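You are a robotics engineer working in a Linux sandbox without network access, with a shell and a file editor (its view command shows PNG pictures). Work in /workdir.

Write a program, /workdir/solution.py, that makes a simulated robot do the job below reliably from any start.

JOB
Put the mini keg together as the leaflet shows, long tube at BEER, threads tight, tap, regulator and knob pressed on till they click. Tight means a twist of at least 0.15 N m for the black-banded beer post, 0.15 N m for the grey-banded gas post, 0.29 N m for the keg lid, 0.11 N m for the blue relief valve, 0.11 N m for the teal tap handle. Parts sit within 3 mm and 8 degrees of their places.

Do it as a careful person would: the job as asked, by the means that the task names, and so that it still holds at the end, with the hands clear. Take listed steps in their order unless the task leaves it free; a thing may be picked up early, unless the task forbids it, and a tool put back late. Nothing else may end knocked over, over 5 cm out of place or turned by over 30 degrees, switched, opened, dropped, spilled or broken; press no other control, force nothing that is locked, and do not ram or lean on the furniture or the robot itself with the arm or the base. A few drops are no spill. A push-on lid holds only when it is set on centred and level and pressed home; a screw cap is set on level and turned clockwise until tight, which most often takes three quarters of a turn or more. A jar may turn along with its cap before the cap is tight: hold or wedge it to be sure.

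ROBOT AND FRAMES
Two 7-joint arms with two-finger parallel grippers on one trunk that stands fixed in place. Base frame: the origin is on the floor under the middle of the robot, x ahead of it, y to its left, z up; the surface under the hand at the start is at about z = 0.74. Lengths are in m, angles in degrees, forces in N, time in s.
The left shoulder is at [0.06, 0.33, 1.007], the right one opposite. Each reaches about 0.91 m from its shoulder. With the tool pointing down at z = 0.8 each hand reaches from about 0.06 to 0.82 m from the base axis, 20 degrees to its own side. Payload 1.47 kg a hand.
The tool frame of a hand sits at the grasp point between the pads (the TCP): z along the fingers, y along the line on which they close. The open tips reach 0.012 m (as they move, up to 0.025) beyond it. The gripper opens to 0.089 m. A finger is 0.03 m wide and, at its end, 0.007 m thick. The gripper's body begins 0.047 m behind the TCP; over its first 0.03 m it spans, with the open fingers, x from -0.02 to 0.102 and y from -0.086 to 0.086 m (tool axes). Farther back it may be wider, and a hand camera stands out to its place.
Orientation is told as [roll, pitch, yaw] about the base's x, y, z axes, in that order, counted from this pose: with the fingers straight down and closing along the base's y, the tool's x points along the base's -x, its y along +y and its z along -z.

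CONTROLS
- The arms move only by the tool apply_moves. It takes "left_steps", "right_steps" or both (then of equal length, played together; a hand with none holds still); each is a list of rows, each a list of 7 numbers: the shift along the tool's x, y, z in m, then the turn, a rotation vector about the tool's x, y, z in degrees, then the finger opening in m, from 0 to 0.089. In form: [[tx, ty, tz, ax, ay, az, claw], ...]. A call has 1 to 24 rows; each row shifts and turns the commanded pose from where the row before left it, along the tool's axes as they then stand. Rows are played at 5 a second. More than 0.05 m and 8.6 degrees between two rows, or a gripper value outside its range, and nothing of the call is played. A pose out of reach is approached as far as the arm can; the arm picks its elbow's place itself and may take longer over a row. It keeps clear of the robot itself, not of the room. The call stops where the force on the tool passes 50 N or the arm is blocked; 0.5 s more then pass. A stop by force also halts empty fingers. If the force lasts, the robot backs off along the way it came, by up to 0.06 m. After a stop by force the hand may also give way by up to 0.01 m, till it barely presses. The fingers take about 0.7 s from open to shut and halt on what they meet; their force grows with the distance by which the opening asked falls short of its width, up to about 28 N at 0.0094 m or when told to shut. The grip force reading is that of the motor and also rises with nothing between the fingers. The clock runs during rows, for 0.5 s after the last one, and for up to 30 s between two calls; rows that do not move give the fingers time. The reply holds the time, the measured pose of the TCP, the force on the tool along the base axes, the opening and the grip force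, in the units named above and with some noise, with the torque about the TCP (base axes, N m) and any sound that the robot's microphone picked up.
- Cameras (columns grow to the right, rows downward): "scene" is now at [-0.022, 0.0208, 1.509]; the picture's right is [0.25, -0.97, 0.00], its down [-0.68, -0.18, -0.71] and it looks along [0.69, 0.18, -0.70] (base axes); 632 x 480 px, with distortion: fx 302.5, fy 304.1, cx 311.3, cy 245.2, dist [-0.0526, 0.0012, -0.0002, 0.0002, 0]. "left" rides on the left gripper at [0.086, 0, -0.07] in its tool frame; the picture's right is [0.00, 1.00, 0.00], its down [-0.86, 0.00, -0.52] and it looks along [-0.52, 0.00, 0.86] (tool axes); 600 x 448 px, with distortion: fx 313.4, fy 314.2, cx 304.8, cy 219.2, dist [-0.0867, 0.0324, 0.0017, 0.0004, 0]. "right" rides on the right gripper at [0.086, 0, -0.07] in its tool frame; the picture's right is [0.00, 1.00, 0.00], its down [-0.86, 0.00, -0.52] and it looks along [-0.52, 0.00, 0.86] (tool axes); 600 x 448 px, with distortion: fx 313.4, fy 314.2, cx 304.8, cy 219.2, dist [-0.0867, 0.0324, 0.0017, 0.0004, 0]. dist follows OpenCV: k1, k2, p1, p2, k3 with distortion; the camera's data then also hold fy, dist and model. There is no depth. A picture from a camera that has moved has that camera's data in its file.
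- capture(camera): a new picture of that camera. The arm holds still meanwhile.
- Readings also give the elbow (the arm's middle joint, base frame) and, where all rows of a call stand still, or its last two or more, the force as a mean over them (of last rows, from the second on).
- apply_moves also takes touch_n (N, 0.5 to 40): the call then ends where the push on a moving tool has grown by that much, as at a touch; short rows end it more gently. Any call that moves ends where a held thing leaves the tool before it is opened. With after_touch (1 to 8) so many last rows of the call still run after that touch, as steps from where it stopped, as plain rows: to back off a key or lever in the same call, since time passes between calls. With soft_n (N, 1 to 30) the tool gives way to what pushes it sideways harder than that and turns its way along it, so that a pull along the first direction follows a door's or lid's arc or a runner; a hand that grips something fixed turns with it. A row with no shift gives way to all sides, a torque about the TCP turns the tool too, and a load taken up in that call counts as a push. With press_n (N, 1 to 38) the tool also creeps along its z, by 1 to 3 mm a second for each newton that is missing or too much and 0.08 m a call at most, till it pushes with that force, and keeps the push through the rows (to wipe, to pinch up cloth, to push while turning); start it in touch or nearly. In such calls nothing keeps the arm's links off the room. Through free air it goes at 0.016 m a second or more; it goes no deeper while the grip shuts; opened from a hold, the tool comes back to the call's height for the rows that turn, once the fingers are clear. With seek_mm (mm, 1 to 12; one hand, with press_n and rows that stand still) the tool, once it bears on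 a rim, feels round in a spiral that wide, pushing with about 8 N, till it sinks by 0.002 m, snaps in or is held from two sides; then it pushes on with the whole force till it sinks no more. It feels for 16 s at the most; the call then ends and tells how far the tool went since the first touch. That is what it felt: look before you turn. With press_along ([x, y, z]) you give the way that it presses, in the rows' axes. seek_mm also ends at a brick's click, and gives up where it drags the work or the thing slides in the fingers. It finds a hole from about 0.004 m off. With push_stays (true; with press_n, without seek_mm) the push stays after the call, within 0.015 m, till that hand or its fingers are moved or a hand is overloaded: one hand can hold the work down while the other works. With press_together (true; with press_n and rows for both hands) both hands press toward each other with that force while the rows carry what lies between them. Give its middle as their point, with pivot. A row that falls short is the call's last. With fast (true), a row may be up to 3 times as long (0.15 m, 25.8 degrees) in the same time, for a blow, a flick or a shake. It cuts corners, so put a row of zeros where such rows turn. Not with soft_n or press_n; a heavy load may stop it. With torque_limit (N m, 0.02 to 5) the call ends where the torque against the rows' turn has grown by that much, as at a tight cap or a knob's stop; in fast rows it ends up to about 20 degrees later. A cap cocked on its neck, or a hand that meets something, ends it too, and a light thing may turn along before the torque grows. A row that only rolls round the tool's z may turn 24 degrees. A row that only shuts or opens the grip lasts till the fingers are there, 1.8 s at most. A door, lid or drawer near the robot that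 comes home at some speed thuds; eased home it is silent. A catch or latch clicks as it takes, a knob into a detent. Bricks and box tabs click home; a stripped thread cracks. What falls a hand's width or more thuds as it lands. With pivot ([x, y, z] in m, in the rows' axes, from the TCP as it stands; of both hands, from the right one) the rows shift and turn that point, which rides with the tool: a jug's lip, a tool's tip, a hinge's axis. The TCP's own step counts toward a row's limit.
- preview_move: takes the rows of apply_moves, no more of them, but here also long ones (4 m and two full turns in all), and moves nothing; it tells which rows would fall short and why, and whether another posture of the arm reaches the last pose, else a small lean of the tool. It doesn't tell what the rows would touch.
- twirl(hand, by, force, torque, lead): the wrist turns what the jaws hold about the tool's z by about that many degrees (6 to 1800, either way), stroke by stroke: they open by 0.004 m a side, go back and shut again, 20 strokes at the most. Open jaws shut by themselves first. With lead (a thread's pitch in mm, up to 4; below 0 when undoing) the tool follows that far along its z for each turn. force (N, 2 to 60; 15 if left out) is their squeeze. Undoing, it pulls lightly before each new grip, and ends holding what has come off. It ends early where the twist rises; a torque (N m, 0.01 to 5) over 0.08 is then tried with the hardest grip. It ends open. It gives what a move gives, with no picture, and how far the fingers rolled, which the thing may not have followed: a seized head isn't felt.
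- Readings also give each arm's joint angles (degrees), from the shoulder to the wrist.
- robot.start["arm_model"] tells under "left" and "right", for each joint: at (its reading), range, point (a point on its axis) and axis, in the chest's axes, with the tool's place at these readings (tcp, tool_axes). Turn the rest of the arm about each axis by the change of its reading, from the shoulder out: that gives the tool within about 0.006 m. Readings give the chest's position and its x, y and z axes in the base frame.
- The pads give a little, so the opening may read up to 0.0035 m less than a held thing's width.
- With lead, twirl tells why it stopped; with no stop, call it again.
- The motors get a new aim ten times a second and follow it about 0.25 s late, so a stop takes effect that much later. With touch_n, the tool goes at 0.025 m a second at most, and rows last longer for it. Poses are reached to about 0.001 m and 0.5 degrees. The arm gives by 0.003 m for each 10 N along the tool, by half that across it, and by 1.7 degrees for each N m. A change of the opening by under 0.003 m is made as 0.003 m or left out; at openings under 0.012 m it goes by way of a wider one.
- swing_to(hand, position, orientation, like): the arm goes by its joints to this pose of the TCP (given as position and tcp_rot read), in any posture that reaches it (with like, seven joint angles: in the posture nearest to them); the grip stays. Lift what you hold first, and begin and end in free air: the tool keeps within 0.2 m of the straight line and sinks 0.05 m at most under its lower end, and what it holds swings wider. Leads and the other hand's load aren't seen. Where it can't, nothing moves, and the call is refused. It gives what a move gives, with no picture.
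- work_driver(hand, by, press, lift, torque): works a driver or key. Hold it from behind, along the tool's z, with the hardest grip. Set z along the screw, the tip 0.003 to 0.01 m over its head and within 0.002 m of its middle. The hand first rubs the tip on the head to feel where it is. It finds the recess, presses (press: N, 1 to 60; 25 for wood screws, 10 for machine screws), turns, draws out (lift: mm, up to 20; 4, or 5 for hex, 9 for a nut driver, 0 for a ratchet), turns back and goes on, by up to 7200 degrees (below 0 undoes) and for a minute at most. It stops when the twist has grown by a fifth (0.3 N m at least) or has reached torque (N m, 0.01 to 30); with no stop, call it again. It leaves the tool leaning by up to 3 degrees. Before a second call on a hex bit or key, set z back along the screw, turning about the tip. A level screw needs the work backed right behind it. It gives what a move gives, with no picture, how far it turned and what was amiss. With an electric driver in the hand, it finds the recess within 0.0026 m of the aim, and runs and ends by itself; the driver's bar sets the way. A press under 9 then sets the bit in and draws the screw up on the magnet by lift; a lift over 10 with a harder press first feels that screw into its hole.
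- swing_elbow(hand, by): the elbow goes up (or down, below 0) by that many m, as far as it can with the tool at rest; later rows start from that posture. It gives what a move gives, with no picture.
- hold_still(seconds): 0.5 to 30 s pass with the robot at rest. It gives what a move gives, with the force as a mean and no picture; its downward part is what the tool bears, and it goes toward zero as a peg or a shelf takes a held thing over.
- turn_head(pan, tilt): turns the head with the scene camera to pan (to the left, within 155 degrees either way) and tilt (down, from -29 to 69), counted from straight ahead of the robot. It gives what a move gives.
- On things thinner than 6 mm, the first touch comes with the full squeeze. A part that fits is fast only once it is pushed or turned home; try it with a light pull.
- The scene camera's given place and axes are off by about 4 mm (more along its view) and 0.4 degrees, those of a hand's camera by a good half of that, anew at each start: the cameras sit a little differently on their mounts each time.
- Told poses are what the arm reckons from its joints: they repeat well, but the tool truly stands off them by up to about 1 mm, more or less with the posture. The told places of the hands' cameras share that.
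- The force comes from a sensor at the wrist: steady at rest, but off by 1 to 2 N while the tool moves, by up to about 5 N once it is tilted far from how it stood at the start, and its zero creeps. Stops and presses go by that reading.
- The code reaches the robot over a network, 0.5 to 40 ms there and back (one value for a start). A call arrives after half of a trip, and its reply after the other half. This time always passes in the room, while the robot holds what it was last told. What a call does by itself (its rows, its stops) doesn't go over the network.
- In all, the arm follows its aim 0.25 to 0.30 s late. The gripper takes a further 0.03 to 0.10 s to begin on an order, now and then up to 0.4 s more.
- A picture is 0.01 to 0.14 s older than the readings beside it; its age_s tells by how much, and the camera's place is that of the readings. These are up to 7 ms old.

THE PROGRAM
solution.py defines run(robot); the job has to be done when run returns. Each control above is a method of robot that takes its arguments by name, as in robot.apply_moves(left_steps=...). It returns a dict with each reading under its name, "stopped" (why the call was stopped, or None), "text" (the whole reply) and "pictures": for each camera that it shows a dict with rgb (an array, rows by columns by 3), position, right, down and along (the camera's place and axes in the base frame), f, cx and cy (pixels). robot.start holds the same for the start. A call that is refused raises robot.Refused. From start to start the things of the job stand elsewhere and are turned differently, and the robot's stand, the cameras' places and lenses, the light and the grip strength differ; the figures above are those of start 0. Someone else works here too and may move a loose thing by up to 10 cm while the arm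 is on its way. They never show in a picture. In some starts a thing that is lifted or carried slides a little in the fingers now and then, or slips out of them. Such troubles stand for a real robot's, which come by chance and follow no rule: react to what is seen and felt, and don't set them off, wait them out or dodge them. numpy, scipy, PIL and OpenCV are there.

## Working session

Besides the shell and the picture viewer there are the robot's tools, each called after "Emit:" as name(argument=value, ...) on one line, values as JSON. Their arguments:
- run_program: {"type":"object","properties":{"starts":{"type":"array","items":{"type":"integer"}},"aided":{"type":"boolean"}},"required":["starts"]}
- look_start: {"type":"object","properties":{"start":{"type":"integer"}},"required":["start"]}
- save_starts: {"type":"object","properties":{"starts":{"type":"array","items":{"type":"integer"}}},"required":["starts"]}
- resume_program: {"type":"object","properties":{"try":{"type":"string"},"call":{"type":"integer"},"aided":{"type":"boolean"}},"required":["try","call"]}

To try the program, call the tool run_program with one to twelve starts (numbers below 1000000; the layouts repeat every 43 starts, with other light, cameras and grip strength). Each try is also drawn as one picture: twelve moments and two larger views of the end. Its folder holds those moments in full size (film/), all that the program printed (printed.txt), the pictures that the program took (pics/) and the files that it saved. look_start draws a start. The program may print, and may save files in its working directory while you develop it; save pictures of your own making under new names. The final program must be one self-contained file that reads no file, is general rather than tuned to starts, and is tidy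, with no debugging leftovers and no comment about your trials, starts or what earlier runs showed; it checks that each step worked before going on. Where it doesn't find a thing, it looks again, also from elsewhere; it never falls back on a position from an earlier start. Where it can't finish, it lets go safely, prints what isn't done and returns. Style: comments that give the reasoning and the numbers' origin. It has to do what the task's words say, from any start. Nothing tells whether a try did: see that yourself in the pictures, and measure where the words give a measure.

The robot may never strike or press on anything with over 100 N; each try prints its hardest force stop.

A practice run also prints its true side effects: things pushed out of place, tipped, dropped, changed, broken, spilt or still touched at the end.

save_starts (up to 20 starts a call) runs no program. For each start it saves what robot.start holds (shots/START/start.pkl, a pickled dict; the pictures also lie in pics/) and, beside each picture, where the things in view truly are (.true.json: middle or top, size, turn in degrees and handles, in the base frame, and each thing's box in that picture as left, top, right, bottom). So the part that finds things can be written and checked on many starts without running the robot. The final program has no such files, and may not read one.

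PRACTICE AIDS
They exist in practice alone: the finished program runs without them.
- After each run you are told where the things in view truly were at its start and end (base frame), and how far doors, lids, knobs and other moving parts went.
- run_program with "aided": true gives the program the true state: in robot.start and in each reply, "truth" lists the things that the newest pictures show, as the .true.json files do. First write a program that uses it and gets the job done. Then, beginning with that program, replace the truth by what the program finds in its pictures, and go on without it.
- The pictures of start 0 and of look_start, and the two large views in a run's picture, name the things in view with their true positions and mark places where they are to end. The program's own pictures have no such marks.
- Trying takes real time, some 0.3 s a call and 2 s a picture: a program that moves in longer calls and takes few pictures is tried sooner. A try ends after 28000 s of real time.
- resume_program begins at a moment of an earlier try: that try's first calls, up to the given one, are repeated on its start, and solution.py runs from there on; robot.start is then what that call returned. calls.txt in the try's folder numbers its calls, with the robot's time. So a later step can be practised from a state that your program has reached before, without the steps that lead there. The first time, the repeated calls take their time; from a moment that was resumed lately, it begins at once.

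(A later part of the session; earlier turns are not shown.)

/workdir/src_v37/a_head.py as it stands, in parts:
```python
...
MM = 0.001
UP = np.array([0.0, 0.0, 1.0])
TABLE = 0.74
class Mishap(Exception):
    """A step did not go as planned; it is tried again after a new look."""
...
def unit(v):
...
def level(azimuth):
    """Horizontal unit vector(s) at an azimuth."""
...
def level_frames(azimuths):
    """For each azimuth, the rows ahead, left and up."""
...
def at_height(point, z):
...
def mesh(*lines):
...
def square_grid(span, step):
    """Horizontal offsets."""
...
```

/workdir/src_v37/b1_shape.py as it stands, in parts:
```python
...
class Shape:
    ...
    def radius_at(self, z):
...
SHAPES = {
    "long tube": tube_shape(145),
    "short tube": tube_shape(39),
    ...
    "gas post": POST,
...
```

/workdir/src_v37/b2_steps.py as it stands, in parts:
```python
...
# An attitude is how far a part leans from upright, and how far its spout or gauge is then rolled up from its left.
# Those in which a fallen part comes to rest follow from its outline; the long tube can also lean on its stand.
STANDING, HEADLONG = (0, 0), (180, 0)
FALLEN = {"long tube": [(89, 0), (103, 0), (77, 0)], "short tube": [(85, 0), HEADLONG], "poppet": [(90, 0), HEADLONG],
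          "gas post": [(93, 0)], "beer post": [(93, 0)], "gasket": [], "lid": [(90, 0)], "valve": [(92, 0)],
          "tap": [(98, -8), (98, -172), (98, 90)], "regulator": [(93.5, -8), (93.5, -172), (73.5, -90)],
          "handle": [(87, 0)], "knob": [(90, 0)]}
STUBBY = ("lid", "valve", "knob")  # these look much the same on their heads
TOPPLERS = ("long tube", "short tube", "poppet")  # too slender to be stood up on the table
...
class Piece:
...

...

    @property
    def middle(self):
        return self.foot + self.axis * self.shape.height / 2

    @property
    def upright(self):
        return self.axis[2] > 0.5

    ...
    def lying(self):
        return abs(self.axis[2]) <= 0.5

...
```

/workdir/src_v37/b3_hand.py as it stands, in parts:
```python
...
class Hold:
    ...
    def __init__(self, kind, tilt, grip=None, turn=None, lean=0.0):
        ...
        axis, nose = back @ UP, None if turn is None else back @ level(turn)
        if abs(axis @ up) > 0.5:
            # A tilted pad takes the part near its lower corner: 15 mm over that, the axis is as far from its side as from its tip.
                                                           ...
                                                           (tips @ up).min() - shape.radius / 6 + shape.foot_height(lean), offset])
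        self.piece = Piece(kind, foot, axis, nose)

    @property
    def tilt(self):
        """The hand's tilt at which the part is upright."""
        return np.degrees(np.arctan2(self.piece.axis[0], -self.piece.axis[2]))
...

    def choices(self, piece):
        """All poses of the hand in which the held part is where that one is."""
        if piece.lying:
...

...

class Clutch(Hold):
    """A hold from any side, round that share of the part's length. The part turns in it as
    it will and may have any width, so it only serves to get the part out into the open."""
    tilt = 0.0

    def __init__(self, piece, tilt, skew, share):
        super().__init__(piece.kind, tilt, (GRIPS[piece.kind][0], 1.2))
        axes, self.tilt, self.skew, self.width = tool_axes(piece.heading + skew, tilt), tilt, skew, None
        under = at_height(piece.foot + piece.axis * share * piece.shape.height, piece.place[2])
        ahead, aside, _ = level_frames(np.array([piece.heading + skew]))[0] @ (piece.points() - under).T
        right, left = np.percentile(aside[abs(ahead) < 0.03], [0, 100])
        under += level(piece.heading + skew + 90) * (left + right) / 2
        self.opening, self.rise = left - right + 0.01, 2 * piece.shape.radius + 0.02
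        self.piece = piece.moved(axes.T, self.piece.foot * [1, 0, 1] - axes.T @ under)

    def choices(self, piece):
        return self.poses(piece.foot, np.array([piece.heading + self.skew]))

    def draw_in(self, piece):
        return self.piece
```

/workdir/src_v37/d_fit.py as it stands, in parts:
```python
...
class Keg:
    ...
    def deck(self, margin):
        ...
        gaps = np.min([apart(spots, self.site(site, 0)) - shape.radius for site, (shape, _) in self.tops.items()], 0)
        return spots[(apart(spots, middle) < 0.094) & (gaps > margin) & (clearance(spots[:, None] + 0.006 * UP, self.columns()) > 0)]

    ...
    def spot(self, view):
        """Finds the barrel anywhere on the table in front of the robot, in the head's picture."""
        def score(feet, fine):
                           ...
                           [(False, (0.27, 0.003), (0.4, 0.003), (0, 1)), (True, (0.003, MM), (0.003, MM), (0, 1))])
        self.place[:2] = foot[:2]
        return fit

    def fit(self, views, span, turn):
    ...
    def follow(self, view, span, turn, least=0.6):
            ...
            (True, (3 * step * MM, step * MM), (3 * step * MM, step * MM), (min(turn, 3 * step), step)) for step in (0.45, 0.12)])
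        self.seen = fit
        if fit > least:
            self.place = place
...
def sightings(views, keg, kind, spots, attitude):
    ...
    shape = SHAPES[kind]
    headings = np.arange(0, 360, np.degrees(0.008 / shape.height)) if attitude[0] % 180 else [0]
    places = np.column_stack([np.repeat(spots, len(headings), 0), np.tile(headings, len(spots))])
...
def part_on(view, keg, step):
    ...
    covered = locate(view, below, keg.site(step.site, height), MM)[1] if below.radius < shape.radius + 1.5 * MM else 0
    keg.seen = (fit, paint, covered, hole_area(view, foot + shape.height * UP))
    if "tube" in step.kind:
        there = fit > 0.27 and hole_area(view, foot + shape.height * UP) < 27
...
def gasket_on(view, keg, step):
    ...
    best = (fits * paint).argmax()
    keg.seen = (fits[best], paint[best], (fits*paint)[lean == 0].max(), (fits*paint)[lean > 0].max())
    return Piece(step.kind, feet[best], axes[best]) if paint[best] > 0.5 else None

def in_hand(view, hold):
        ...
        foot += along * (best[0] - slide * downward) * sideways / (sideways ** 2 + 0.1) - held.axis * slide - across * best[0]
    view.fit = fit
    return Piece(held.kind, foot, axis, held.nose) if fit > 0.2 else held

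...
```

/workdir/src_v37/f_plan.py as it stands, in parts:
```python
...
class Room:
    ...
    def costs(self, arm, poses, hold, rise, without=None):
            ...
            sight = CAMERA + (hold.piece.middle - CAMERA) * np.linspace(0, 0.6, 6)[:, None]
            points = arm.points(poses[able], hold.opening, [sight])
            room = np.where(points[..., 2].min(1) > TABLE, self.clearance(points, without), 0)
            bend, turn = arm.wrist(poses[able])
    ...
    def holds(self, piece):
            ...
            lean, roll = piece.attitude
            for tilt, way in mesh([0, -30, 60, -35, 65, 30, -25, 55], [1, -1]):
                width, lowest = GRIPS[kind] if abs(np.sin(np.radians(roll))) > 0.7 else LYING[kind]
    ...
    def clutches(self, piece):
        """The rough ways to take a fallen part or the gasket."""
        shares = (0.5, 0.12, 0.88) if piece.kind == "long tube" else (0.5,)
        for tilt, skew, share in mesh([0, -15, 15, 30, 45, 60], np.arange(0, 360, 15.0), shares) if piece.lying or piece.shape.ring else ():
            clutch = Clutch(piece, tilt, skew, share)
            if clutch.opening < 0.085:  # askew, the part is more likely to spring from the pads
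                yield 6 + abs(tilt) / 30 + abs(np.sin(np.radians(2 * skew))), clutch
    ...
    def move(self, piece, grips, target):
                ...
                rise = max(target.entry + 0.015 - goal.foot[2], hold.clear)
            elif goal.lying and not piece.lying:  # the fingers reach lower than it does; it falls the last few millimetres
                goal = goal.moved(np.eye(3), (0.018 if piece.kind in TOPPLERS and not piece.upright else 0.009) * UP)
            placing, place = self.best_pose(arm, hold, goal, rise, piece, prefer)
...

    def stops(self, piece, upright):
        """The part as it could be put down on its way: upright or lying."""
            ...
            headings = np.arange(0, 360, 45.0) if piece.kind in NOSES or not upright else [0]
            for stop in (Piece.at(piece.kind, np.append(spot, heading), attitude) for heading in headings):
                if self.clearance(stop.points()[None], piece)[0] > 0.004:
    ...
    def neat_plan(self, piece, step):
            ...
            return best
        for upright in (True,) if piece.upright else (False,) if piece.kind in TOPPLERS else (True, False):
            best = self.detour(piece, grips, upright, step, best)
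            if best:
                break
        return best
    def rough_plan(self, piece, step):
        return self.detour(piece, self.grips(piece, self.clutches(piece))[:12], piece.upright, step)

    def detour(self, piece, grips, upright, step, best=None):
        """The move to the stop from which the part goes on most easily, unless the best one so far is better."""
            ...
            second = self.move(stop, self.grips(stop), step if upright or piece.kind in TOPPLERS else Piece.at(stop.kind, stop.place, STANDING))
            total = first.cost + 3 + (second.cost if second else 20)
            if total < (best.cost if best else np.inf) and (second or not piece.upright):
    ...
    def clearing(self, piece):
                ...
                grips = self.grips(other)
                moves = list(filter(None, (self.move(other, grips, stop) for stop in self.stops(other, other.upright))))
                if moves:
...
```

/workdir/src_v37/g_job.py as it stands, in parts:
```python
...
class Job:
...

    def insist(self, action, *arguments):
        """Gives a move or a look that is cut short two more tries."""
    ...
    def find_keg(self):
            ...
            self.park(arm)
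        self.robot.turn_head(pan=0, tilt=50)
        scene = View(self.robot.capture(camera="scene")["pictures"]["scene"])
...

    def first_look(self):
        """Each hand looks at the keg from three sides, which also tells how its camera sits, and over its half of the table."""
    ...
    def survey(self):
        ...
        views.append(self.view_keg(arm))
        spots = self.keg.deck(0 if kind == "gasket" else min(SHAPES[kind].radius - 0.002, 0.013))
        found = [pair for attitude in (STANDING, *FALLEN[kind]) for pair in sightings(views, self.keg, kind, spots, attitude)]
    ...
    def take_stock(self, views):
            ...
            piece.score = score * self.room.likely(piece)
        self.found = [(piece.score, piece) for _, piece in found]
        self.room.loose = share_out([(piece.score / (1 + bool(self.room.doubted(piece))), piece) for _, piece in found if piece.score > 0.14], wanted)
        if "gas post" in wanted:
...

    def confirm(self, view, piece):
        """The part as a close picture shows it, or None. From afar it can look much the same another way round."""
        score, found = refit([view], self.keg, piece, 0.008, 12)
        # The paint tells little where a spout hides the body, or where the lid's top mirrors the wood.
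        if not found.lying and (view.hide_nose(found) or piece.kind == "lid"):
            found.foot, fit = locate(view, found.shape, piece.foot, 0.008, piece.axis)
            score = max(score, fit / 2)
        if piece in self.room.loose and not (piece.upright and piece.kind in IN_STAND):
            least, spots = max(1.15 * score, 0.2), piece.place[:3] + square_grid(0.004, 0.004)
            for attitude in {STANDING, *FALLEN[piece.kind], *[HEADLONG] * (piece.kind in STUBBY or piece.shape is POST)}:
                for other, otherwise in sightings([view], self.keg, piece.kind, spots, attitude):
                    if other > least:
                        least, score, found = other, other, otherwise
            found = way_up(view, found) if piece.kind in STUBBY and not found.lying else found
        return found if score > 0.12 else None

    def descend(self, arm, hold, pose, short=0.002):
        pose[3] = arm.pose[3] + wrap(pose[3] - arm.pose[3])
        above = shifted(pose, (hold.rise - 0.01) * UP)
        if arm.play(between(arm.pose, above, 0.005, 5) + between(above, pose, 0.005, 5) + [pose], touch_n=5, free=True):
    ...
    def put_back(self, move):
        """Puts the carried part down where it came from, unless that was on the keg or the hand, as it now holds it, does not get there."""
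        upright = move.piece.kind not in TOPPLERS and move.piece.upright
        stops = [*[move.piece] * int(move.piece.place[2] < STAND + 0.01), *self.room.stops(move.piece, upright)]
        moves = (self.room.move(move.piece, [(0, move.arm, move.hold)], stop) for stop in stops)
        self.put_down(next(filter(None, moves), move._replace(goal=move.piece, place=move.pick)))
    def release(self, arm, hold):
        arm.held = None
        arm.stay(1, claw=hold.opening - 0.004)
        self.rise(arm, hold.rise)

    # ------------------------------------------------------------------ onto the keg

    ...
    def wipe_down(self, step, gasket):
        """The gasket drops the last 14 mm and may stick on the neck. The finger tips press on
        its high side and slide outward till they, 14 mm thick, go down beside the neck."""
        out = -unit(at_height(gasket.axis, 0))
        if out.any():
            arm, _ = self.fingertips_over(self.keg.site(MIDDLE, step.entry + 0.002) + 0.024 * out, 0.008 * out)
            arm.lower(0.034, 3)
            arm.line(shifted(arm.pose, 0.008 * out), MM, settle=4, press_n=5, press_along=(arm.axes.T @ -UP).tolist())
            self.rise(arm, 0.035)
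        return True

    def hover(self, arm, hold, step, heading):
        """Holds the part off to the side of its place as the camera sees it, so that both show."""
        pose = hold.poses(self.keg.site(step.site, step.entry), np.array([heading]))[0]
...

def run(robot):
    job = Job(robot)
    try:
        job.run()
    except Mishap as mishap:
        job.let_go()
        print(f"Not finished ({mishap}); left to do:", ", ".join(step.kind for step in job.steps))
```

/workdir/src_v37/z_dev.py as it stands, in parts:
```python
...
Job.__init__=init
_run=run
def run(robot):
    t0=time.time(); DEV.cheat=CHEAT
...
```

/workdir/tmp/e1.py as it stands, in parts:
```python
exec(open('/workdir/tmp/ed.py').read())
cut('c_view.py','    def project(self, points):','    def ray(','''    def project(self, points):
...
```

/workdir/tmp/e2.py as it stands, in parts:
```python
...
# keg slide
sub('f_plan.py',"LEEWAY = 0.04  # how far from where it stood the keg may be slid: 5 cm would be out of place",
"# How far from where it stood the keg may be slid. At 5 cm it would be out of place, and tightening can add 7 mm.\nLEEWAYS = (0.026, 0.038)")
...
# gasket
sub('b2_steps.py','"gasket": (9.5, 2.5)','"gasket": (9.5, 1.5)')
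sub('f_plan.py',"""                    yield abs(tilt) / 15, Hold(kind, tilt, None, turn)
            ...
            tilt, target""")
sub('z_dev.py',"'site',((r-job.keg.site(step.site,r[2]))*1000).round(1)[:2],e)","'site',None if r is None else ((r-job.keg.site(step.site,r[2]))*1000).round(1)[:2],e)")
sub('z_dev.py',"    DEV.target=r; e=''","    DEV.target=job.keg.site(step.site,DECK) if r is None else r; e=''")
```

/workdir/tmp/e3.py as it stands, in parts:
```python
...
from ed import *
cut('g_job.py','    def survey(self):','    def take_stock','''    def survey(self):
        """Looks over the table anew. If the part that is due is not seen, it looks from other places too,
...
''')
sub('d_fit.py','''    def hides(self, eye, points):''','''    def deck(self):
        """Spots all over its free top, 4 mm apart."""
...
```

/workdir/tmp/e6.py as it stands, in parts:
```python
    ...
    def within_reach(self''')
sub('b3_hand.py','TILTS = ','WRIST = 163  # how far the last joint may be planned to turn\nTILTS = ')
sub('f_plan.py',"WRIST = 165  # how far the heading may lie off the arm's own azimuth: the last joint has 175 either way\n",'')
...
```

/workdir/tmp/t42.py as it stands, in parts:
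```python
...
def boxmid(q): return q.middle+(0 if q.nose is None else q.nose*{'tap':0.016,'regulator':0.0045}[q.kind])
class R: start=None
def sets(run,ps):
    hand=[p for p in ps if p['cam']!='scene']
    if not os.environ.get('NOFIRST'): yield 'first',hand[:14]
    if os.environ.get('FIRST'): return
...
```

```bash
cd /workdir && python3 - <<'E'
exec(open('tmp/ed.py').read())
# attitudes
cut('b2_steps.py','# Those in which a fallen part','STUBBY =','''# Those in which a fallen part comes to rest follow from its outline; the long tube can also lean on its stand,
# and the gasket on the keg's neck.
STANDING, HEADLONG = (0, 0), (180, 0)
FALLEN = {"long tube": [(89, 0), (103, 0), (77, 0)], "short tube": [(85, 0), HEADLONG], "poppet": [(90, 0), HEADLONG],
          "gas post": [(92, 0)], "beer post": [(92, 0)], "gasket": [(21, 0)], "lid": [(90, 0)],
          "valve": [(92, 0), (38, 0), (130, 0)], "tap": [(98, -8), (98, -172), (98, 90)],
          "regulator": [(93.5, -8), (93.5, -172), (73.5, -90)], "handle": [(87, 0)], "knob": [(90, 0), (115, 0)]}
''')
sub('b2_steps.py','return self.axis[2] > 0.5','return self.axis[2] > STRAIGHT')
sub('b2_steps.py','return abs(self.axis[2]) <= 0.5','return abs(self.axis[2]) <= STRAIGHT')
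sub('b2_steps.py','STANDING, HEADLONG = (0, 0), (180, 0)\n','STANDING, HEADLONG = (0, 0), (180, 0)\nSTRAIGHT = np.cos(np.radians(16))  # a part that leans more counts as lying\n')
sub('b2_steps.py','''    @property
    def place(self):''','''    @property
    def laid(self):
        """The attitude in which it can be laid on the table."""
        return self.attitude if abs(self.lean - 90) < 20 else FALLEN[self.kind][0]

    @property
    def place(self):''')
sub('b3_hand.py','if abs(axis @ up) > 0.5:','if abs(axis @ up) > STRAIGHT:')
sub('b3_hand.py','''        self.piece = Piece(kind, foot, axis, nose)

''','''        self.piece = Piece(kind, foot, axis, nose)
        # Once a tap that lay is stood up, its spout is over a finger, which has to back out before it rises.
        self.retreat = 0.045 if kind == "tap" and lean and abs(nose[1]) > 0.7 else 0

''')
cut('b3_hand.py','class Clutch(Hold):','    def choices(self, piece):\n        return self.poses(piece.foot, np.array([piece.heading + self.skew]))','''class Clutch(Hold):
    """A hold from any side, round that share of the part's length, or on a leaning gasket's high wall. The
    part turns in it as it will and may have any width, so it only serves to get the part out into the open."""
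    tilt = 0.0

    def __init__(self, piece, tilt, skew, share):
        super().__init__(piece.kind, tilt, (GRIPS[piece.kind][0], 1.2))
        axes, self.tilt, self.skew, self.width = tool_axes(piece.heading + skew, tilt), tilt, skew, None
        if piece.shape.ring and piece.lying:
            under = piece.foot + WALL * np.cross(piece.axis, level(piece.heading + 90))
        else:
            under = at_height(piece.foot + piece.axis * share * piece.shape.height, piece.place[2])
            ahead, aside, _ = level_frames(np.array([piece.heading + skew]))[0] @ (piece.points() - under).T
            right, left = np.percentile(aside[abs(ahead) < 0.03], [0, 100])
            under += level(piece.heading + skew + 90) * (left + right) / 2
            self.opening, self.rise = left - right + 0.01, 2 * piece.shape.radius + 0.02
        self.piece = piece.moved(axes.T, self.piece.foot * [1, 0, 1] - axes.T @ under)

''')
sub('d_fit.py','np.degrees(0.008 / shape.height)','np.degrees(0.008 / max(shape.height, shape.radius))')
sub('d_fit.py','(clearance(spots[:, None] + 0.006 * UP, self.columns()) > 0)]','(clearance(spots[:, None] + 0.006 * UP, self.columns()) > min(margin, 0))]')
sub('f_plan.py','''            points = arm.points(poses[able], hold.opening, [sight])
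''','''            backed = [hand_points(round(hold.opening, 3)) - [0, 0, hold.retreat]] if hold.retreat else []
            points = arm.points(poses[able], hold.opening, [sight, *backed])
''')
sub('f_plan.py','for tilt, way in mesh([0, -30, 60, -35, 65, 30, -25, 55], [1, -1]):','for tilt, way in mesh([0, -30, 60, -35, 65, 30, -25, 55], [1, -1]) if kind in LYING else ():')
cut('f_plan.py','''        shares = (0.5, 0.12''','            clutch = Clutch','''        shares = (0.5, 0.12, 0.88) if piece.kind == "long tube" else (0.5,)
        skews = [75, 90, 105, 255, 270, 285] if piece.shape.ring and piece.lying else np.arange(0, 360, 15.0)
        for tilt, skew, share in mesh([0, -15, 15, 30, 45, 60], skews, shares) if piece.shape.ring or not piece.upright else ():
''')
sub('f_plan.py','elif goal.lying and not piece.lying:','elif goal.lying and abs(goal.lean - piece.lean) > 20:')
sub('f_plan.py','(0.018 if piece.kind in TOPPLERS and not piece.upright else 0.009)','(0.018 if piece.kind in TOPPLERS and piece.lean > 90 else 0.009)')
cut('f_plan.py','    def stops(self, piece, upright):','            for stop in (Piece.at','''    def stops(self, piece, attitude):
        """The part as it could be put down on its way, in that attitude."""
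        for spot in self.free_spots(piece):
            headings = np.arange(0, 360, 45.0) if piece.kind in NOSES or attitude[0] % 180 else [0]
''')
cut('f_plan.py','        for upright in (True,) if piece.upright','            if best:\n                break','''        for attitude in [STANDING] if piece.upright else [piece.laid] if piece.kind in TOPPLERS else [STANDING, piece.laid]:
            best = self.detour(piece, grips, attitude, step, best)
''')
sub('f_plan.py','[:12], piece.upright, step)','[:12], piece.attitude, step)')
cut('f_plan.py','    def detour(','            total = first.cost','''    def detour(self, piece, grips, attitude, step, best=None):
        """The move to the stop from which the part goes on most easily, unless the best one so far is better."""
        firsts = filter(None, (self.move(piece, grips, stop) for stop in self.stops(piece, attitude)))
        for first in sorted(firsts, key=lambda move: move.cost)[:None if attitude[0] else 12]:
            stop = first.goal
            onward = step if stop.upright or piece.kind in TOPPLERS else Piece.at(stop.kind, stop.place, STANDING)
            second = self.move(stop, self.grips(stop), onward)
''')
sub('f_plan.py','self.stops(other, other.upright)','self.stops(other, other.attitude)')
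cut('g_job.py','        upright = move.piece.kind not in TOPPLERS and move.piece.upright','        moves = (self.room.move(move.piece, [(0','''        attitude = move.piece.laid if move.piece.kind in TOPPLERS else move.piece.attitude
        stops = [*[move.piece] * int(move.piece.place[2] < STAND + 0.01), *self.room.stops(move.piece, attitude)]
''')
sub('g_job.py','''        arm.stay(1, claw=hold.opening - 0.004)
''','''        arm.stay(1, claw=hold.opening - 0.004)
        if hold.retreat:
            arm.line(shifted(arm.pose, -hold.retreat * arm.axes[:, 2]), 0.01, settle=1)
''')
sub('g_job.py','self.keg.deck(0 if kind == "gasket"','self.keg.deck(-0.012 if kind == "gasket"')
cut('g_job.py','    def confirm(self','    def descend','''    def confirm(self, view, piece):
        """The part as a close picture shows it, or None. From afar it can look much the same another way round."""
        score, found = refit([view], self.keg, piece, 0.008, 12)
        free = piece in self.room.loose and not (piece.upright and piece.kind in IN_STAND)
        attitudes = [STANDING, *FALLEN[piece.kind], *[HEADLONG] * (piece.kind in STUBBY or piece.shape is POST)]
        spots = piece.place[:3] + square_grid(0.004, 0.004)
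        rivals = [pair for attitude in attitudes * free for pair in sightings([view], self.keg, piece.kind, spots, attitude)]
        # The paint tells little where a spout hides the body, or where the lid's top mirrors the wood.
        if not found.lying and (view.hide_nose(found) or piece.kind == "lid"):
            found.foot, fit = locate(view, found.shape, piece.foot, 0.008, piece.axis)
            score = max(score, fit / 2)
        best, rival = max(rivals, key=lambda pair: pair[0], default=(0, None))
        if best > max(1.15 * score, 0.2):
            score, found = best, rival
        if free and piece.kind in STUBBY and not found.lying:
            found = way_up(view, found)
        return found if score > 0.12 else None

''')
cut('g_job.py','''        out = -unit(at_height(gasket.axis, 0))''','    def hover','''        out = -unit(at_height(gasket.axis, 0))
        if out.any():
            arm, _ = self.fingertips_over(self.keg.site(MIDDLE, step.entry + 0.002) + 0.024 * out, 0.008 * out)
            arm.lower(0.034, 3)
            arm.line(shifted(arm.pose, 0.008 * out), MM, settle=4, press_n=5, press_along=(arm.axes.T @ -UP).tolist())
            self.rise(arm, 0.035)
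            gasket = self.inspect(step)
        return bool(gasket) and gasket.foot[2] < step.home + 0.004

''')
sub('g_job.py','''slide outward till they, 14 mm thick, go down beside the neck."""''','''slide outward till they, 14 mm thick, go down beside the neck. Tells whether it then lies flat."""''')
E
cat > tmp/t88.py <<'E'
exec(open('/workdir/tmp/dev.py').read())
room=Room([])
for kind,att in (('valve',(38,0)),('valve',(130,0)),('valve',(92,0)),('knob',(115,0)),('knob',(90,0))):
    q=Piece.at(kind,np.array([0.5,0,TABLE,30.]),att)
    print(kind,att)
    for c,h in room.holds(q):
        P=h.choices(q); ok=(TILTS[0]<P[:,4])&(P[:,4]<TILTS[1])
        z={'valve':0.012,'knob':0.005}[kind]
        ctr=h.piece.foot+h.piece.axis*z
        lay=h.choices(Piece.at(kind,q.place,FALLEN[kind][0]))[:,4]
        print('  pick tilts',P[ok,4].round(),'upright tilt %.0f'%h.tilt,'laid',lay.round(),'centre x %.1f from tip %.1f'%(ctr[0]*1000,(tip_depth(h.width)-ctr[2])*1000))
q=Piece.at('gasket',np.array([0.5,0,DECK,30.]),(21,0))
for c,h in list(room.clutches(q))[:6]:
    P=h.choices(q)[0]; print(c,P, h.opening,'tip z',P[2]-tip_depth(0.0095), 'rel',(P[:3]-q.foot)@level(30.))
E
python3 tmp/t88.py
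```

```text
valve (38, 0)
  pick tilts [0.] upright tilt 38 laid [-54. 130.] centre x -10.6 from tip 9.9
  pick tilts [0.] upright tilt -38 laid [-130.   54.] centre x 10.6 from tip 9.9
  pick tilts [-30.  46.] upright tilt 8 laid [-84. 100.] centre x 8.0 from tip 7.4
  pick tilts [-30.] upright tilt -68 laid [-160.   24.] centre x 6.2 from tip 6.3
  pick tilts [60.] upright tilt 98 laid [   6. -170.] centre x -4.2 from tip 1.1
  pick tilts [-16.  60.] upright tilt 22 laid [-70. 114.] centre x -8.7 from tip 8.8
  pick tilts [-35.  41.] upright tilt 3 laid [-89.  95.] centre x 10.9 from tip 9.2
  pick tilts [-35.] upright tilt -73 laid [-165.   19.] centre x 5.7 from tip 5.5
  pick tilts [65.] upright tilt 103 laid [  11. -165.] centre x -4.2 from tip 0.1
  pick tilts [-11.  65.] upright tilt 27 laid [-65. 119.] centre x -7.9 from tip 8.2
  pick tilts [30.] upright tilt 68 laid [-24. 160.] centre x -6.2 from tip 6.3
  pick tilts [30.] upright tilt -8 laid [-100.   84.] centre x -8.0 from tip 7.4
  pick tilts [-25.  51.] upright tilt 13 laid [-79. 105.] centre x 4.9 from tip 6.2
  pick tilts [-25.] upright tilt -63 laid [-155.   29.] centre x 6.8 from tip 7.1
  pick tilts [55.] upright tilt 93 laid [   1. -175.] centre x -4.4 from tip 2.0
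  pick tilts [-21.  55.] upright tilt 17 laid [-75. 109.] centre x -9.5 from tip 9.3
valve (130, 0)
  pick tilts [0.] upright tilt 130 laid [  38. -138.] centre x 7.2 from tip 10.2
  pick tilts [0.] upright tilt -130 laid [138. -38.] centre x -7.2 from tip 10.2
  pick tilts [-30.] upright tilt 100 laid [   8. -168.] centre x -4.2 from tip 0.6
  pick tilts [-30.] upright tilt -160 laid [108. -68.] centre x -9.3 from tip -2.3
  pick tilts [60.] upright tilt -170 laid [ 98. -78.] centre x 1.5 from tip -8.3
  pick tilts [60.] upright tilt -70 laid [-162.   22.] centre x 1.1 from tip -7.5
  pick tilts [-35.] upright tilt 95 laid [   3. -173.] centre x -4.6 from tip -1.3
  pick tilts [ 65. -35.] upright tilt -165 laid [103. -73.] centre x -9.0 from tip -4.4
  pick tilts [ 65. -35.] upright tilt -165 laid [103. -73.] centre x -0.7 from tip -6.7
  pick tilts [65.] upright tilt -65 laid [-157.   27.] centre x -0.2 from tip -7.7
  pick tilts [30.] upright tilt 160 laid [  68. -108.] centre x 9.3 from tip -2.3
  pick tilts [30.] upright tilt -100 laid [168.  -8.] centre x 4.2 from tip 0.6
  pick tilts [-25.] upright tilt 105 laid [  13. -163.] centre x -3.4 from tip 2.6
  pick tilts [-25.] upright tilt -155 laid [113. -63.] centre x -9.4 from tip -0.2
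  pick tilts [55.] upright tilt -175 laid [ 93. -83.] centre x 4.1 from tip -9.6
  pick tilts [55.] upright tilt -75 laid [-167.   17.] centre x 2.3 from tip -6.9
valve (92, 0)
  pick tilts [0.] upright tilt 92 laid [   0. -176.] centre x -4.2 from tip 9.0
  pick tilts [0.] upright tilt -92 laid [176.   0.] centre x 4.2 from tip 9.0
  pick tilts [-30.] upright tilt 62 laid [-30. 154.] centre x -3.1 from tip -0.1
  pick tilts [-30.] upright tilt -122 laid [146. -30.] centre x 1.2 from tip 2.3
  pick tilts [60.] upright tilt 152 laid [  60. -116.] centre x -1.8 from tip -4.9
  pick tilts [60.] upright tilt -32 laid [-124.   60.] centre x -4.7 from tip 0.1
  pick tilts [-35.] upright tilt 57 laid [-35. 149.] centre x -1.9 from tip -0.9
  pick tilts [-35.] upright tilt -127 laid [141. -35.] centre x 1.0 from tip 1.1
  pick tilts [65.] upright tilt 157 laid [  65. -111.] centre x -2.3 from tip -6.0
  pick tilts [65.] upright tilt -27 laid [-119.   65.] centre x -5.7 from tip 1.2
  pick tilts [30.] upright tilt 122 laid [  30. -146.] centre x -1.2 from tip 2.3
  pick tilts [30.] upright tilt -62 laid [-154.   30.] centre x 3.1 from tip -0.1
  pick tilts [-25.] upright tilt 67 laid [-25. 159.] centre x -4.0 from tip 1.0
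  pick tilts [-25.] upright tilt -117 laid [151. -25.] centre x 1.4 from tip 3.5
  pick tilts [55.] upright tilt 147 laid [  55. -121.] centre x -1.5 from tip -3.7
  pick tilts [55.] upright tilt -37 laid [-129.   55.] centre x -3.5 from tip -0.8
knob (115, 0)
  pick tilts [0.] upright tilt 115 laid [  25. -155.] centre x -5.0 from tip 13.2
  pick tilts [0.] upright tilt -115 laid [155. -25.] centre x 5.0 from tip 13.2
  pick tilts [-30.] upright tilt 85 laid [ -5. 175.] centre x -11.5 from tip -0.0
  pick tilts [-30.] upright tilt -145 laid [125. -55.] centre x -0.3 from tip 6.4
  pick tilts [60.] upright tilt 175 laid [ 85. -95.] centre x 1.5 from tip -2.1
  pick tilts [60.] upright tilt -55 laid [-145.   35.] centre x 5.0 from tip -8.2
  pick tilts [-35.] upright tilt 80 laid [-10. 170.] centre x -11.1 from tip -2.1
  pick tilts [-35.] upright tilt -150 laid [120. -60.] centre x -0.8 from tip 5.1
  pick tilts [65.] upright tilt 180 laid [ 90. -90.] centre x 1.2 from tip -3.5
  pick tilts [65.] upright tilt -50 laid [-140.   40.] centre x 3.5 from tip -8.3
  pick tilts [30.] upright tilt 145 laid [  55. -125.] centre x 0.3 from tip 6.4
  pick tilts [30.] upright tilt -85 laid [-175.    5.] centre x 11.5 from tip -0.0
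  pick tilts [-25.] upright tilt 90 laid [   0. -180.] centre x -11.5 from tip 2.2
  pick tilts [-25.] upright tilt -140 laid [130. -50.] centre x 0.3 from tip 7.7
  pick tilts [55.] upright tilt 170 laid [  80. -100.] centre x 1.6 from tip -0.6
  pick tilts [55.] upright tilt -60 laid [-150.   30.] centre x 6.5 from tip -7.7
knob (90, 0)
  pick tilts [0.] upright tilt 90 laid [   0. -180.] centre x -11.5 from tip 11.7
  pick tilts [0.] upright tilt -90 laid [-180.    0.] centre x 11.5 from tip 11.7
  pick tilts [-30.] upright tilt 60 laid [-30. 150.] centre x -10.3 from tip -1.1
  pick tilts [-30.] upright tilt -120 laid [150. -30.] centre x 6.1 from tip 8.4
  pick tilts [60.] upright tilt 150 laid [  60. -120.] centre x -3.1 from tip 2.8
  pick tilts [60.] upright tilt -30 laid [-120.   60.] centre x 0.9 from tip -4.1
  pick tilts [-35.] upright tilt 55 laid [-35. 145.] centre x -9.0 from tip -2.5
  pick tilts [-35.] upright tilt -125 laid [145. -35.] centre x 5.4 from tip 7.5
  pick tilts [65.] upright tilt 155 laid [  65. -115.] centre x -2.9 from tip 1.8
  pick tilts [65.] upright tilt -25 laid [-115.   65.] centre x -0.5 from tip -3.4
  pick tilts [30.] upright tilt 120 laid [  30. -150.] centre x -6.1 from tip 8.4
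  pick tilts [30.] upright tilt -60 laid [-150.   30.] centre x 10.3 from tip -1.1
  pick tilts [-25.] upright tilt 65 laid [-25. 155.] centre x -11.4 from tip 0.6
  pick tilts [-25.] upright tilt -115 laid [155. -25.] centre x 6.9 from tip 9.1
  pick tilts [55.] upright tilt 145 laid [  55. -125.] centre x -3.4 from tip 3.8
  pick tilts [55.] upright tilt -35 laid [-125.   55.] centre x 2.4 from tip -4.5
6.5 [  0.4795  -0.0118   0.9451 105.       0.    ] 0.0235 tip z 0.92026517491581 rel -0.022592646321232295
6.0 [  0.4795  -0.0118   0.9451 120.       0.    ] 0.0235 tip z 0.92026517491581 rel -0.022592646321232247
6.5 [  0.4795  -0.0118   0.9451 135.       0.    ] 0.0235 tip z 0.92026517491581 rel -0.022592646321232313
6.5 [  0.4795  -0.0118   0.9451 285.       0.    ] 0.0235 tip z 0.92026517491581 rel -0.022592646321232302
6.0 [  0.4795  -0.0118   0.9451 300.       0.    ] 0.0235 tip z 0.92026517491581 rel -0.02259264632123225
6.499999999999999 [  0.4795  -0.0118   0.9451 315.       0.    ] 0.0235 tip z 0.92026517491581 rel -0.02259264632123231
```

```bash
cd /workdir && cat > tmp/t88.py <<'E'
exec(open('/workdir/tmp/dev.py').read())
room=Room([])
for kind in SHAPES:
  for att in FALLEN[kind]+([HEADLONG] if kind in STUBBY else []):
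    q=Piece.at(kind,np.array([0.5,0,TABLE,30.]),att); out=[]
    for c,h in room.holds(q):
        P=h.choices(q); ok=(TILTS[0]<P[:,4])&(P[:,4]<TILTS[1])
        z=np.arange(0,q.shape.height,0.0005); z=z[2*q.shape.radius_at(z)>min(h.width,2*q.shape.radius)-0.002]
        ctr=h.piece.foot+h.piece.axis*z[:,None]
        cover=np.minimum(0.015-abs(ctr[:,0]),tip_depth(h.width)-ctr[:,2])
        lay=h.choices(Piece.at(kind,q.place,FALLEN[kind][0]))[:,4]
        use='U' if TILTS[0]<h.tilt<TILTS[1] else 'L' if ((TILTS[0]<lay)&(lay<TILTS[1])).any() else '-'
        if ok.any(): out.append('%d%s:%.1f'%(P[ok,4][0],use,cover.max()*1000))
    print(kind,att,' '.join(out))
E
python3 tmp/t88.py; grep -h "== plan \(knob\|valve\)" runs/03[4-8]*/log.txt | awk '{print $3,$8,$10}' | sort | uniq -c
```

```text
long tube (89, 0) 0L:5.9 0L:5.9 -30U:4.0 -30L:4.1 60L:3.0 60U:2.9 -35U:4.1 -35L:4.1 65L:2.6 65U:2.5 30L:4.1 30L:4.0 -25U:3.8 -25L:4.3 55L:3.4 55U:3.6
long tube (103, 0) 0L:6.8 0L:6.8 -30L:3.0 -30-:4.7 60-:2.0 60L:4.5 -35L:2.9 -35-:4.7 65-:1.4 65L:4.9 30L:4.7 30L:3.0 -25L:3.3 -25-:4.9 55-:2.6 55L:4.4
long tube (77, 0) 0L:14.9 0L:14.9 -30U:6.9 -30L:14.5 60L:4.5 60U:3.2 -35U:6.2 -35L:14.9 65L:2.5 65U:2.3 30L:14.5 30L:6.9 -25U:7.7 -25L:11.7 55L:6.6 55U:3.9
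short tube (85, 0) 0L:6.2 0L:6.2 -30U:4.5 -30L:4.3 60L:3.3 60U:2.1 -35U:4.3 -35L:4.2 65L:2.9 65U:1.8 30L:4.3 30L:4.5 -25U:4.3 -25L:4.5 55L:3.7 55U:2.7
short tube (180, 0) 60L:0.6 -30L:0.6
poppet (90, 0) 0L:5.3 0L:5.3 -30U:2.9 -30L:3.9 60L:3.9 60U:3.9 -35U:3.2 -35L:3.8 65L:4.0 65U:3.9 30L:3.9 30L:2.9 -25U:2.9 -25L:4.0 55L:3.8 55U:3.7
poppet (180, 0) 60L:11.0 -30L:11.0
gas post (92, 0) 0L:10.9 0L:10.9 -30U:4.3 -30L:8.1 60L:6.6 60U:5.8 -35U:3.8 -35L:8.0 65L:5.8 65U:7.0 30L:8.1 30L:4.3 -25L:5.0 -25L:8.3 55L:7.4 55L:4.8
beer post (92, 0) 0L:10.9 0L:10.9 -30U:4.3 -30L:8.1 60L:6.6 60U:5.8 -35U:3.8 -35L:8.0 65L:5.8 65U:7.0 30L:8.1 30L:4.3 -25L:5.0 -25L:8.3 55L:7.4 55L:4.8
gasket (21, 0) 
lid (90, 0) 0L:15.0 0L:15.0 -30U:9.3 -30L:14.9 60L:9.8 60U:9.6 -35U:9.1 -35L:14.9 65L:8.7 65U:9.5 30L:14.9 30L:9.3 -25U:9.6 -25L:14.8 55L:11.1 55U:9.5
lid (180, 0) 60L:11.5 -30L:11.5
valve (92, 0) 0L:9.0 0L:9.0 -30U:3.2 -30L:5.5 60L:0.4 60U:6.0 -35U:2.9 -35L:4.7 65L:-0.5 65U:6.6 30L:5.5 30L:3.2 -25L:3.7 -25L:6.3 55L:1.3 55L:4.8
valve (38, 0) 0U:8.7 0L:8.7 -30U:7.0 -30L:8.9 60L:1.9 -16U:8.9 -35U:4.3 -35L:7.6 65L:1.5 -11U:10.2 30L:8.9 30U:7.0 -25U:9.3 -25L:10.2 55L:2.3 -21U:7.6
valve (130, 0) 0L:12.4 0-:12.4 -30L:1.7 -30-:3.3 60-:-2.4 60L:-5.1 -35L:-0.8 65-:1.4 65-:-0.9 65L:-4.8 30-:3.3 30L:1.7 -25L:4.2 -25-:5.3 55-:-3.6 55L:-5.1
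valve (180, 0) 60L:9.2 -30L:9.2
tap (98, -8) 0L:13.3 0L:13.3 -30L:4.6 -30L:10.6 60L:6.6 60L:3.0 -35U:3.6 -35L:10.6 65L:5.4 65U:3.7 30L:10.6 30L:4.6 -25L:5.8 -25L:10.7 55L:7.7 55L:2.5
tap (98, -172) 0L:13.3 0L:13.3 -30L:4.6 -30L:10.6 60L:6.6 60L:3.0 -35U:3.6 -35L:10.6 65L:5.4 65U:3.7 30L:10.6 30L:4.6 -25L:5.8 -25L:10.7 55L:7.7 55L:2.5
tap (98, 90) 0L:11.2 0L:11.2 -30L:2.4 -30L:9.0 60L:9.7 60L:1.5 -35U:1.5 -35L:8.9 65L:10.1 65U:2.4 30L:9.0 30L:2.4 -25L:3.5 -25L:9.0 55L:9.3 55L:0.9
regulator (93.5, -8) 0L:-0.7 0L:-0.7 -30U:-2.3 -30L:6.0 60L:9.8 60U:-8.3 -35U:-4.2 -35L:7.0 65L:10.1 65U:-8.0 30L:6.0 30L:-2.3 -25L:-1.6 -25L:5.0 55L:9.4 55L:-8.3
regulator (93.5, -172) 0L:-0.7 0L:-0.7 -30U:-2.3 -30L:6.0 60L:9.8 60U:-8.3 -35U:-4.2 -35L:7.0 65L:10.1 65U:-8.0 30L:6.0 30L:-2.3 -25L:-1.6 -25L:5.0 55L:9.4 55L:-8.3
regulator (73.5, -90) 0L:14.9 0L:14.9 -30U:14.8 -30L:15.0 60L:13.1 60U:15.0 -35U:14.8 -35L:14.5 65L:13.0 65U:14.7 30L:15.0 30L:14.8 -25U:14.9 -25L:14.9 55L:13.1 55U:15.0
handle (87, 0) 0L:10.1 0L:10.1 -30U:7.5 -30L:2.7 60L:-5.1 60U:7.2 -35U:7.3 -35L:1.4 65L:-6.3 65U:7.4 30L:2.7 30L:7.5 -25U:7.6 -25L:3.9 55L:-3.9 55U:7.0
knob (90, 0) 0L:11.5 0L:11.5 -30U:2.9 -30L:8.4 60L:7.1 60U:2.8 -35U:2.1 -35L:8.3 65L:6.3 65U:3.9 30L:8.4 30L:2.9 -25U:3.9 -25L:8.7 55L:7.9 55U:2.0
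knob (115, 0) 0L:12.2 0L:12.2 -30L:0.7 -30-:10.5 60-:2.9 60L:-3.6 -35L:-0.7 -35-:9.4 65-:1.5 65L:-3.2 30L:10.5 30L:0.7 -25L:2.2 -25-:11.5 55-:4.3 55L:-3.7
knob (180, 0) 60L:9.2 -30L:9.2
      3 knob -10 28
      1 knob -15 0
      3 knob -20 28
      1 knob -35 28
      3 knob -5 28
      5 knob 0 28
      6 knob 10 28
      2 knob 15 28
      1 knob 150 28
      1 knob 20 28
      1 knob 25 28
      5 knob 5 28
      1 knob 50 28
      5 knob 65 28
      5 valve -10 21
      1 valve -122 21
      2 valve -20 21
     11 valve -5 21
     14 valve 0 21
      2 valve 20 21
      3 valve 25 21
      3 valve 57 21
      6 valve 62 21
      1 valve 67 21
      2 valve 92 21
```

```bash
cd /workdir && python3 - <<'E'
exec(open('tmp/ed.py').read())
sub('f_plan.py','''            for tilt, way in mesh([0, -30, 60, -35, 65, 30, -25, 55], [1, -1]) if kind in LYING else ():
''','''            tilts = [] if kind not in LYING else [0] if lean > 110 else [0, -30, 60, -35, 65, 30, -25, 55]
            for tilt, way in mesh(tilts, [1, -1]):
''')
E
cat > tmp/t89.py <<'E'
exec(open('/workdir/tmp/dev.py').read())
# gasket on the deck: sightings from the 16 sweeps + keg view
ims=[]
for run in runs('038*'):
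    ps=[p for p in load2(run,'gasket')]
    C=cal(run,list(load2(run,'','p0[01]*')))
    sw=[i for i,p in enumerate(ps) if p['tag'].startswith('sweep')]
    if len(sw)<16: print(run,'no survey',len(sw)); continue
    S=ps[sw[0]:sw[0]+17]; keg=keg_at(S[-1]); vs=[hv(p,C) for p in S]
    t=[t for t in S[-1]['truth'] if t['name']=='lid gasket']
    t0=time.time(); spots=keg.deck(-0.012)
    found=[pair for att in (STANDING,*FALLEN['gasket']) for pair in sightings(vs,keg,'gasket',spots,att)]
    found.sort(key=lambda p:-p[0])
    print(run,S[-1]['tag'],t and ((np.array(t[0]['centre'])-keg.site(0,DECK)).round(3),t[0]['tilt']),'%.0fs'%(time.time()-t0))
    for s,q in found[:3]: print('    %.2f'%s,((q.middle-t[0]['centre'])*1000).round(1) if t else q.middle,'lean %.0f head %.0f'%(q.lean,q.heading))
    if found: ims.append(overlay(vs[-1],list(found[0][1].solids()),vs[-1].project(found[0][1].middle),90,360,run))
sheet(ims,4)
E
python3 tmp/t89.py
```

```text
038_start50 sweep gasket (array([0.013, 0.009, 0.014]), 24) 1s
    0.73 [-0.6  0.1 -0.8] lean 21 head 49
    0.38 [ 1.9 -0.4 -0.8] lean 21 head 109
    0.32 [-1.6 -2.9 -0.8] lean 21 head -43
038_start51 sweep gasket (array([-0.037, -0.016,  0.012]), 161) 0s
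    0.32 [0.3 0.4 1.2] lean 21 head -153
    0.19 [-0.2 -0.1  1.2] lean 21 head 117
    0.16 [ 1.6 -0.4 -9. ] lean 0 head 0
038_start52 no survey 0
038_start54 sweep gasket (array([-0.019,  0.048,  0.023]), 48) 0s
    0.25 [ 3.6  5.7 -9.8] lean 21 head -119
    0.15 [ 5.1  8.2 -9.8] lean 21 head -38
    0.14 [ 4.1  1.7 -9.8] lean 21 head 159
038_start55 sweep gasket (array([-0.002,  0.041,  0.032]), 28) 0s
    0.19 [-12.9  13.9 -18.8] lean 21 head -62
    0.16 [  5.1  -4.6 -18.8] lean 21 head -89
    0.15 [  2.1   1.9 -18.8] lean 21 head 125
038_start57 sweep gasket (array([-0.027,  0.03 ,  0.012]), 19) 0s
    0.76 [0.3 0.9 1.2] lean 21 head 128
    0.41 [0.3 1.4 1.2] lean 21 head 49
    0.40 [0.8 1.9 1.2] lean 21 head -156
038_start58 sweep gasket (array([-0.008, -0.023,  0.013]), 22) 1s
    0.74 [-1.2  0.3  0.2] lean 21 head -112
    0.30 [-1.2 -0.7  0.2] lean 21 head 175
    0.23 [-1.2 -0.2  0.2] lean 21 head -1
038_start59 sweep gasket (array([0.032, 0.015, 0.012]), 19) 0s
    0.77 [-0.8 -0.1  1.2] lean 21 head 25
    0.43 [ 1.7 -1.6  1.2] lean 21 head 109
    0.41 [0.2 1.9 1.2] lean 21 head -43
```

View /workdir/tmp/a.png

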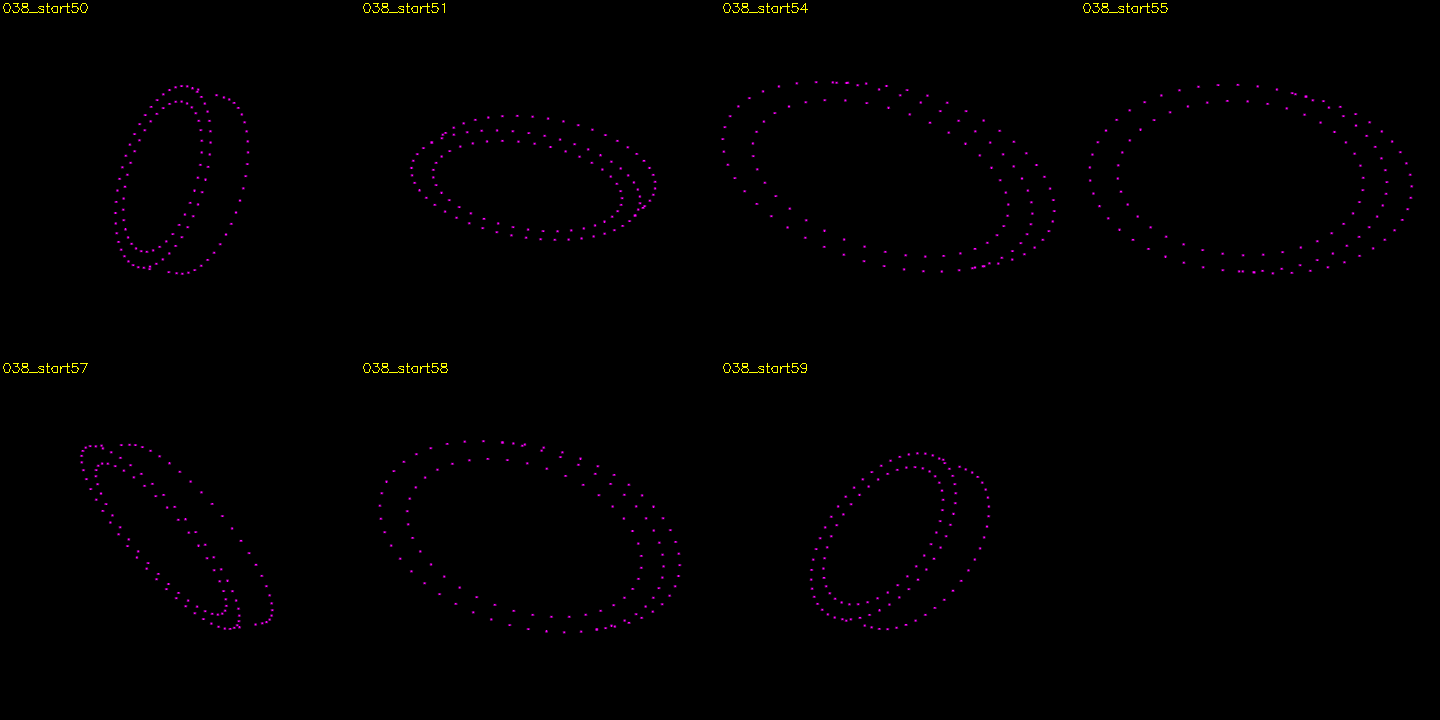

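```bash
cd /workdir && python3 - <<'E'
exec(open('tmp/ed.py').read())
sub('d_fit.py','        self.seen = fit\n','')
sub('d_fit.py','    keg.seen = (fit, paint, covered, hole_area(view, foot + shape.height * UP))\n','')
sub('d_fit.py','    keg.seen = (fits[best], paint[best], (fits*paint)[lean == 0].max(), (fits*paint)[lean > 0].max())\n','')
sub('d_fit.py','    view.fit = fit\n','')
sub('g_job.py','        self.found = [(piece.score, piece) for _, piece in found]\n','')
cut('g_job.py','        self.robot.turn_head(pan=0','    def first_look','''        for pan, tilt in ((0, 50), (20, 42), (-20, 42)):
            self.robot.turn_head(pan=pan, tilt=tilt)
            scene = View(self.robot.capture(camera="scene")["pictures"]["scene"])
            if self.keg.spot(scene):
                return scene
        raise Mishap("the keg was not seen")

''')
sub('d_fit.py','''in the head's picture."""''','''in the head's picture. Tells whether it was seen."""''')
sub('d_fit.py','''        self.place[:2] = foot[:2]
        return fit
''','''        if fit > 0.3:
            self.place[:2] = foot[:2]
        return fit > 0.3
''')
cut('g_job.py','def run(robot):',None,'''def run(robot):
    job = Job(robot)
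    try:
        job.run()
    except Exception as trouble:  # whatever it was, the hands have to let go and get clear
        job.give_up(trouble)
''')
sub('g_job.py','''    def insist(self''','''    def give_up(self, why):
        with suppress(Mishap):
            self.let_go()
            for arm in self.arms:
                self.park(arm)
        left = [step.kind for step in self.steps] or ["moving the hands clear"]
        print(f"Not finished ({why}); left to do: {', '.join(left)}")

    def insist(self''')
sub('z_dev.py','_run=run\n','''_give=Job.give_up
def give_up(job,why):
    if not isinstance(why,Mishap): raise why
    _give(job,why)
Job.give_up=give_up
_run=run
''')
s=open('tmp/t42.py').read()
s=s.replace("class R: start=None","class R: start=None\n_share=share_out\ndef share_out(found,kinds):\n    Job.found=found; return _share(found,kinds)")
open('tmp/t42.py','w').write(s)
E
ls runs | tail -30 | tr '\n' ' '; (time timeout 550 python3 tmp/t40.py valve,knob,gasket,tap,regulator '037*' '036*') 2>&1 | tail -30
```

```text
035_start25 035_start27 035_start28 035_start29 035_start30 035_start31 036_start44 036_start45 036_start46 036_start47 036_start53 036_start56 036_start60 036_start64 037_start44 037_start45 037_start46 037_start47 037_start48 037_start49 037_start56 037_start64 038_start50 038_start51 038_start52 038_start54 038_start55 038_start57 038_start58 038_start59 gasket 11 score min 0.51 med 0.59 err med 0.6 max 0.9  [-1. -1. -1. -1. -1. -1. -1. -1.]
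valve 15 score min 0.49 med 0.60 err med 0.6 max 1.4  [-1. -1. -1. -1. -1. -1. -1. -1.]
tap 12 score min 0.20 med 0.38 err med 0.9 max 1.4 [ 1.  2.  1. -2.  1. -1.  2.  1. -2. -1. -1.  2.] [-1. -1. -1. -1. -1. -1. -1. -1.]
regulator 10 score min 0.21 med 0.37 err med 0.5 max 1.4 [-2. -1.  0.  1.  2.  0.  2.  1.  1.  0.] [-1. -1. -1. -1. -1. -1. -1. -1.]
knob 10 score min 0.39 med 0.49 err med 1.0 max 1.6  [-1. -1. -1. -1. -1. -1. -1. -1.]

real	0m8.410s
user	0m7.924s
sys	0m0.663s
```

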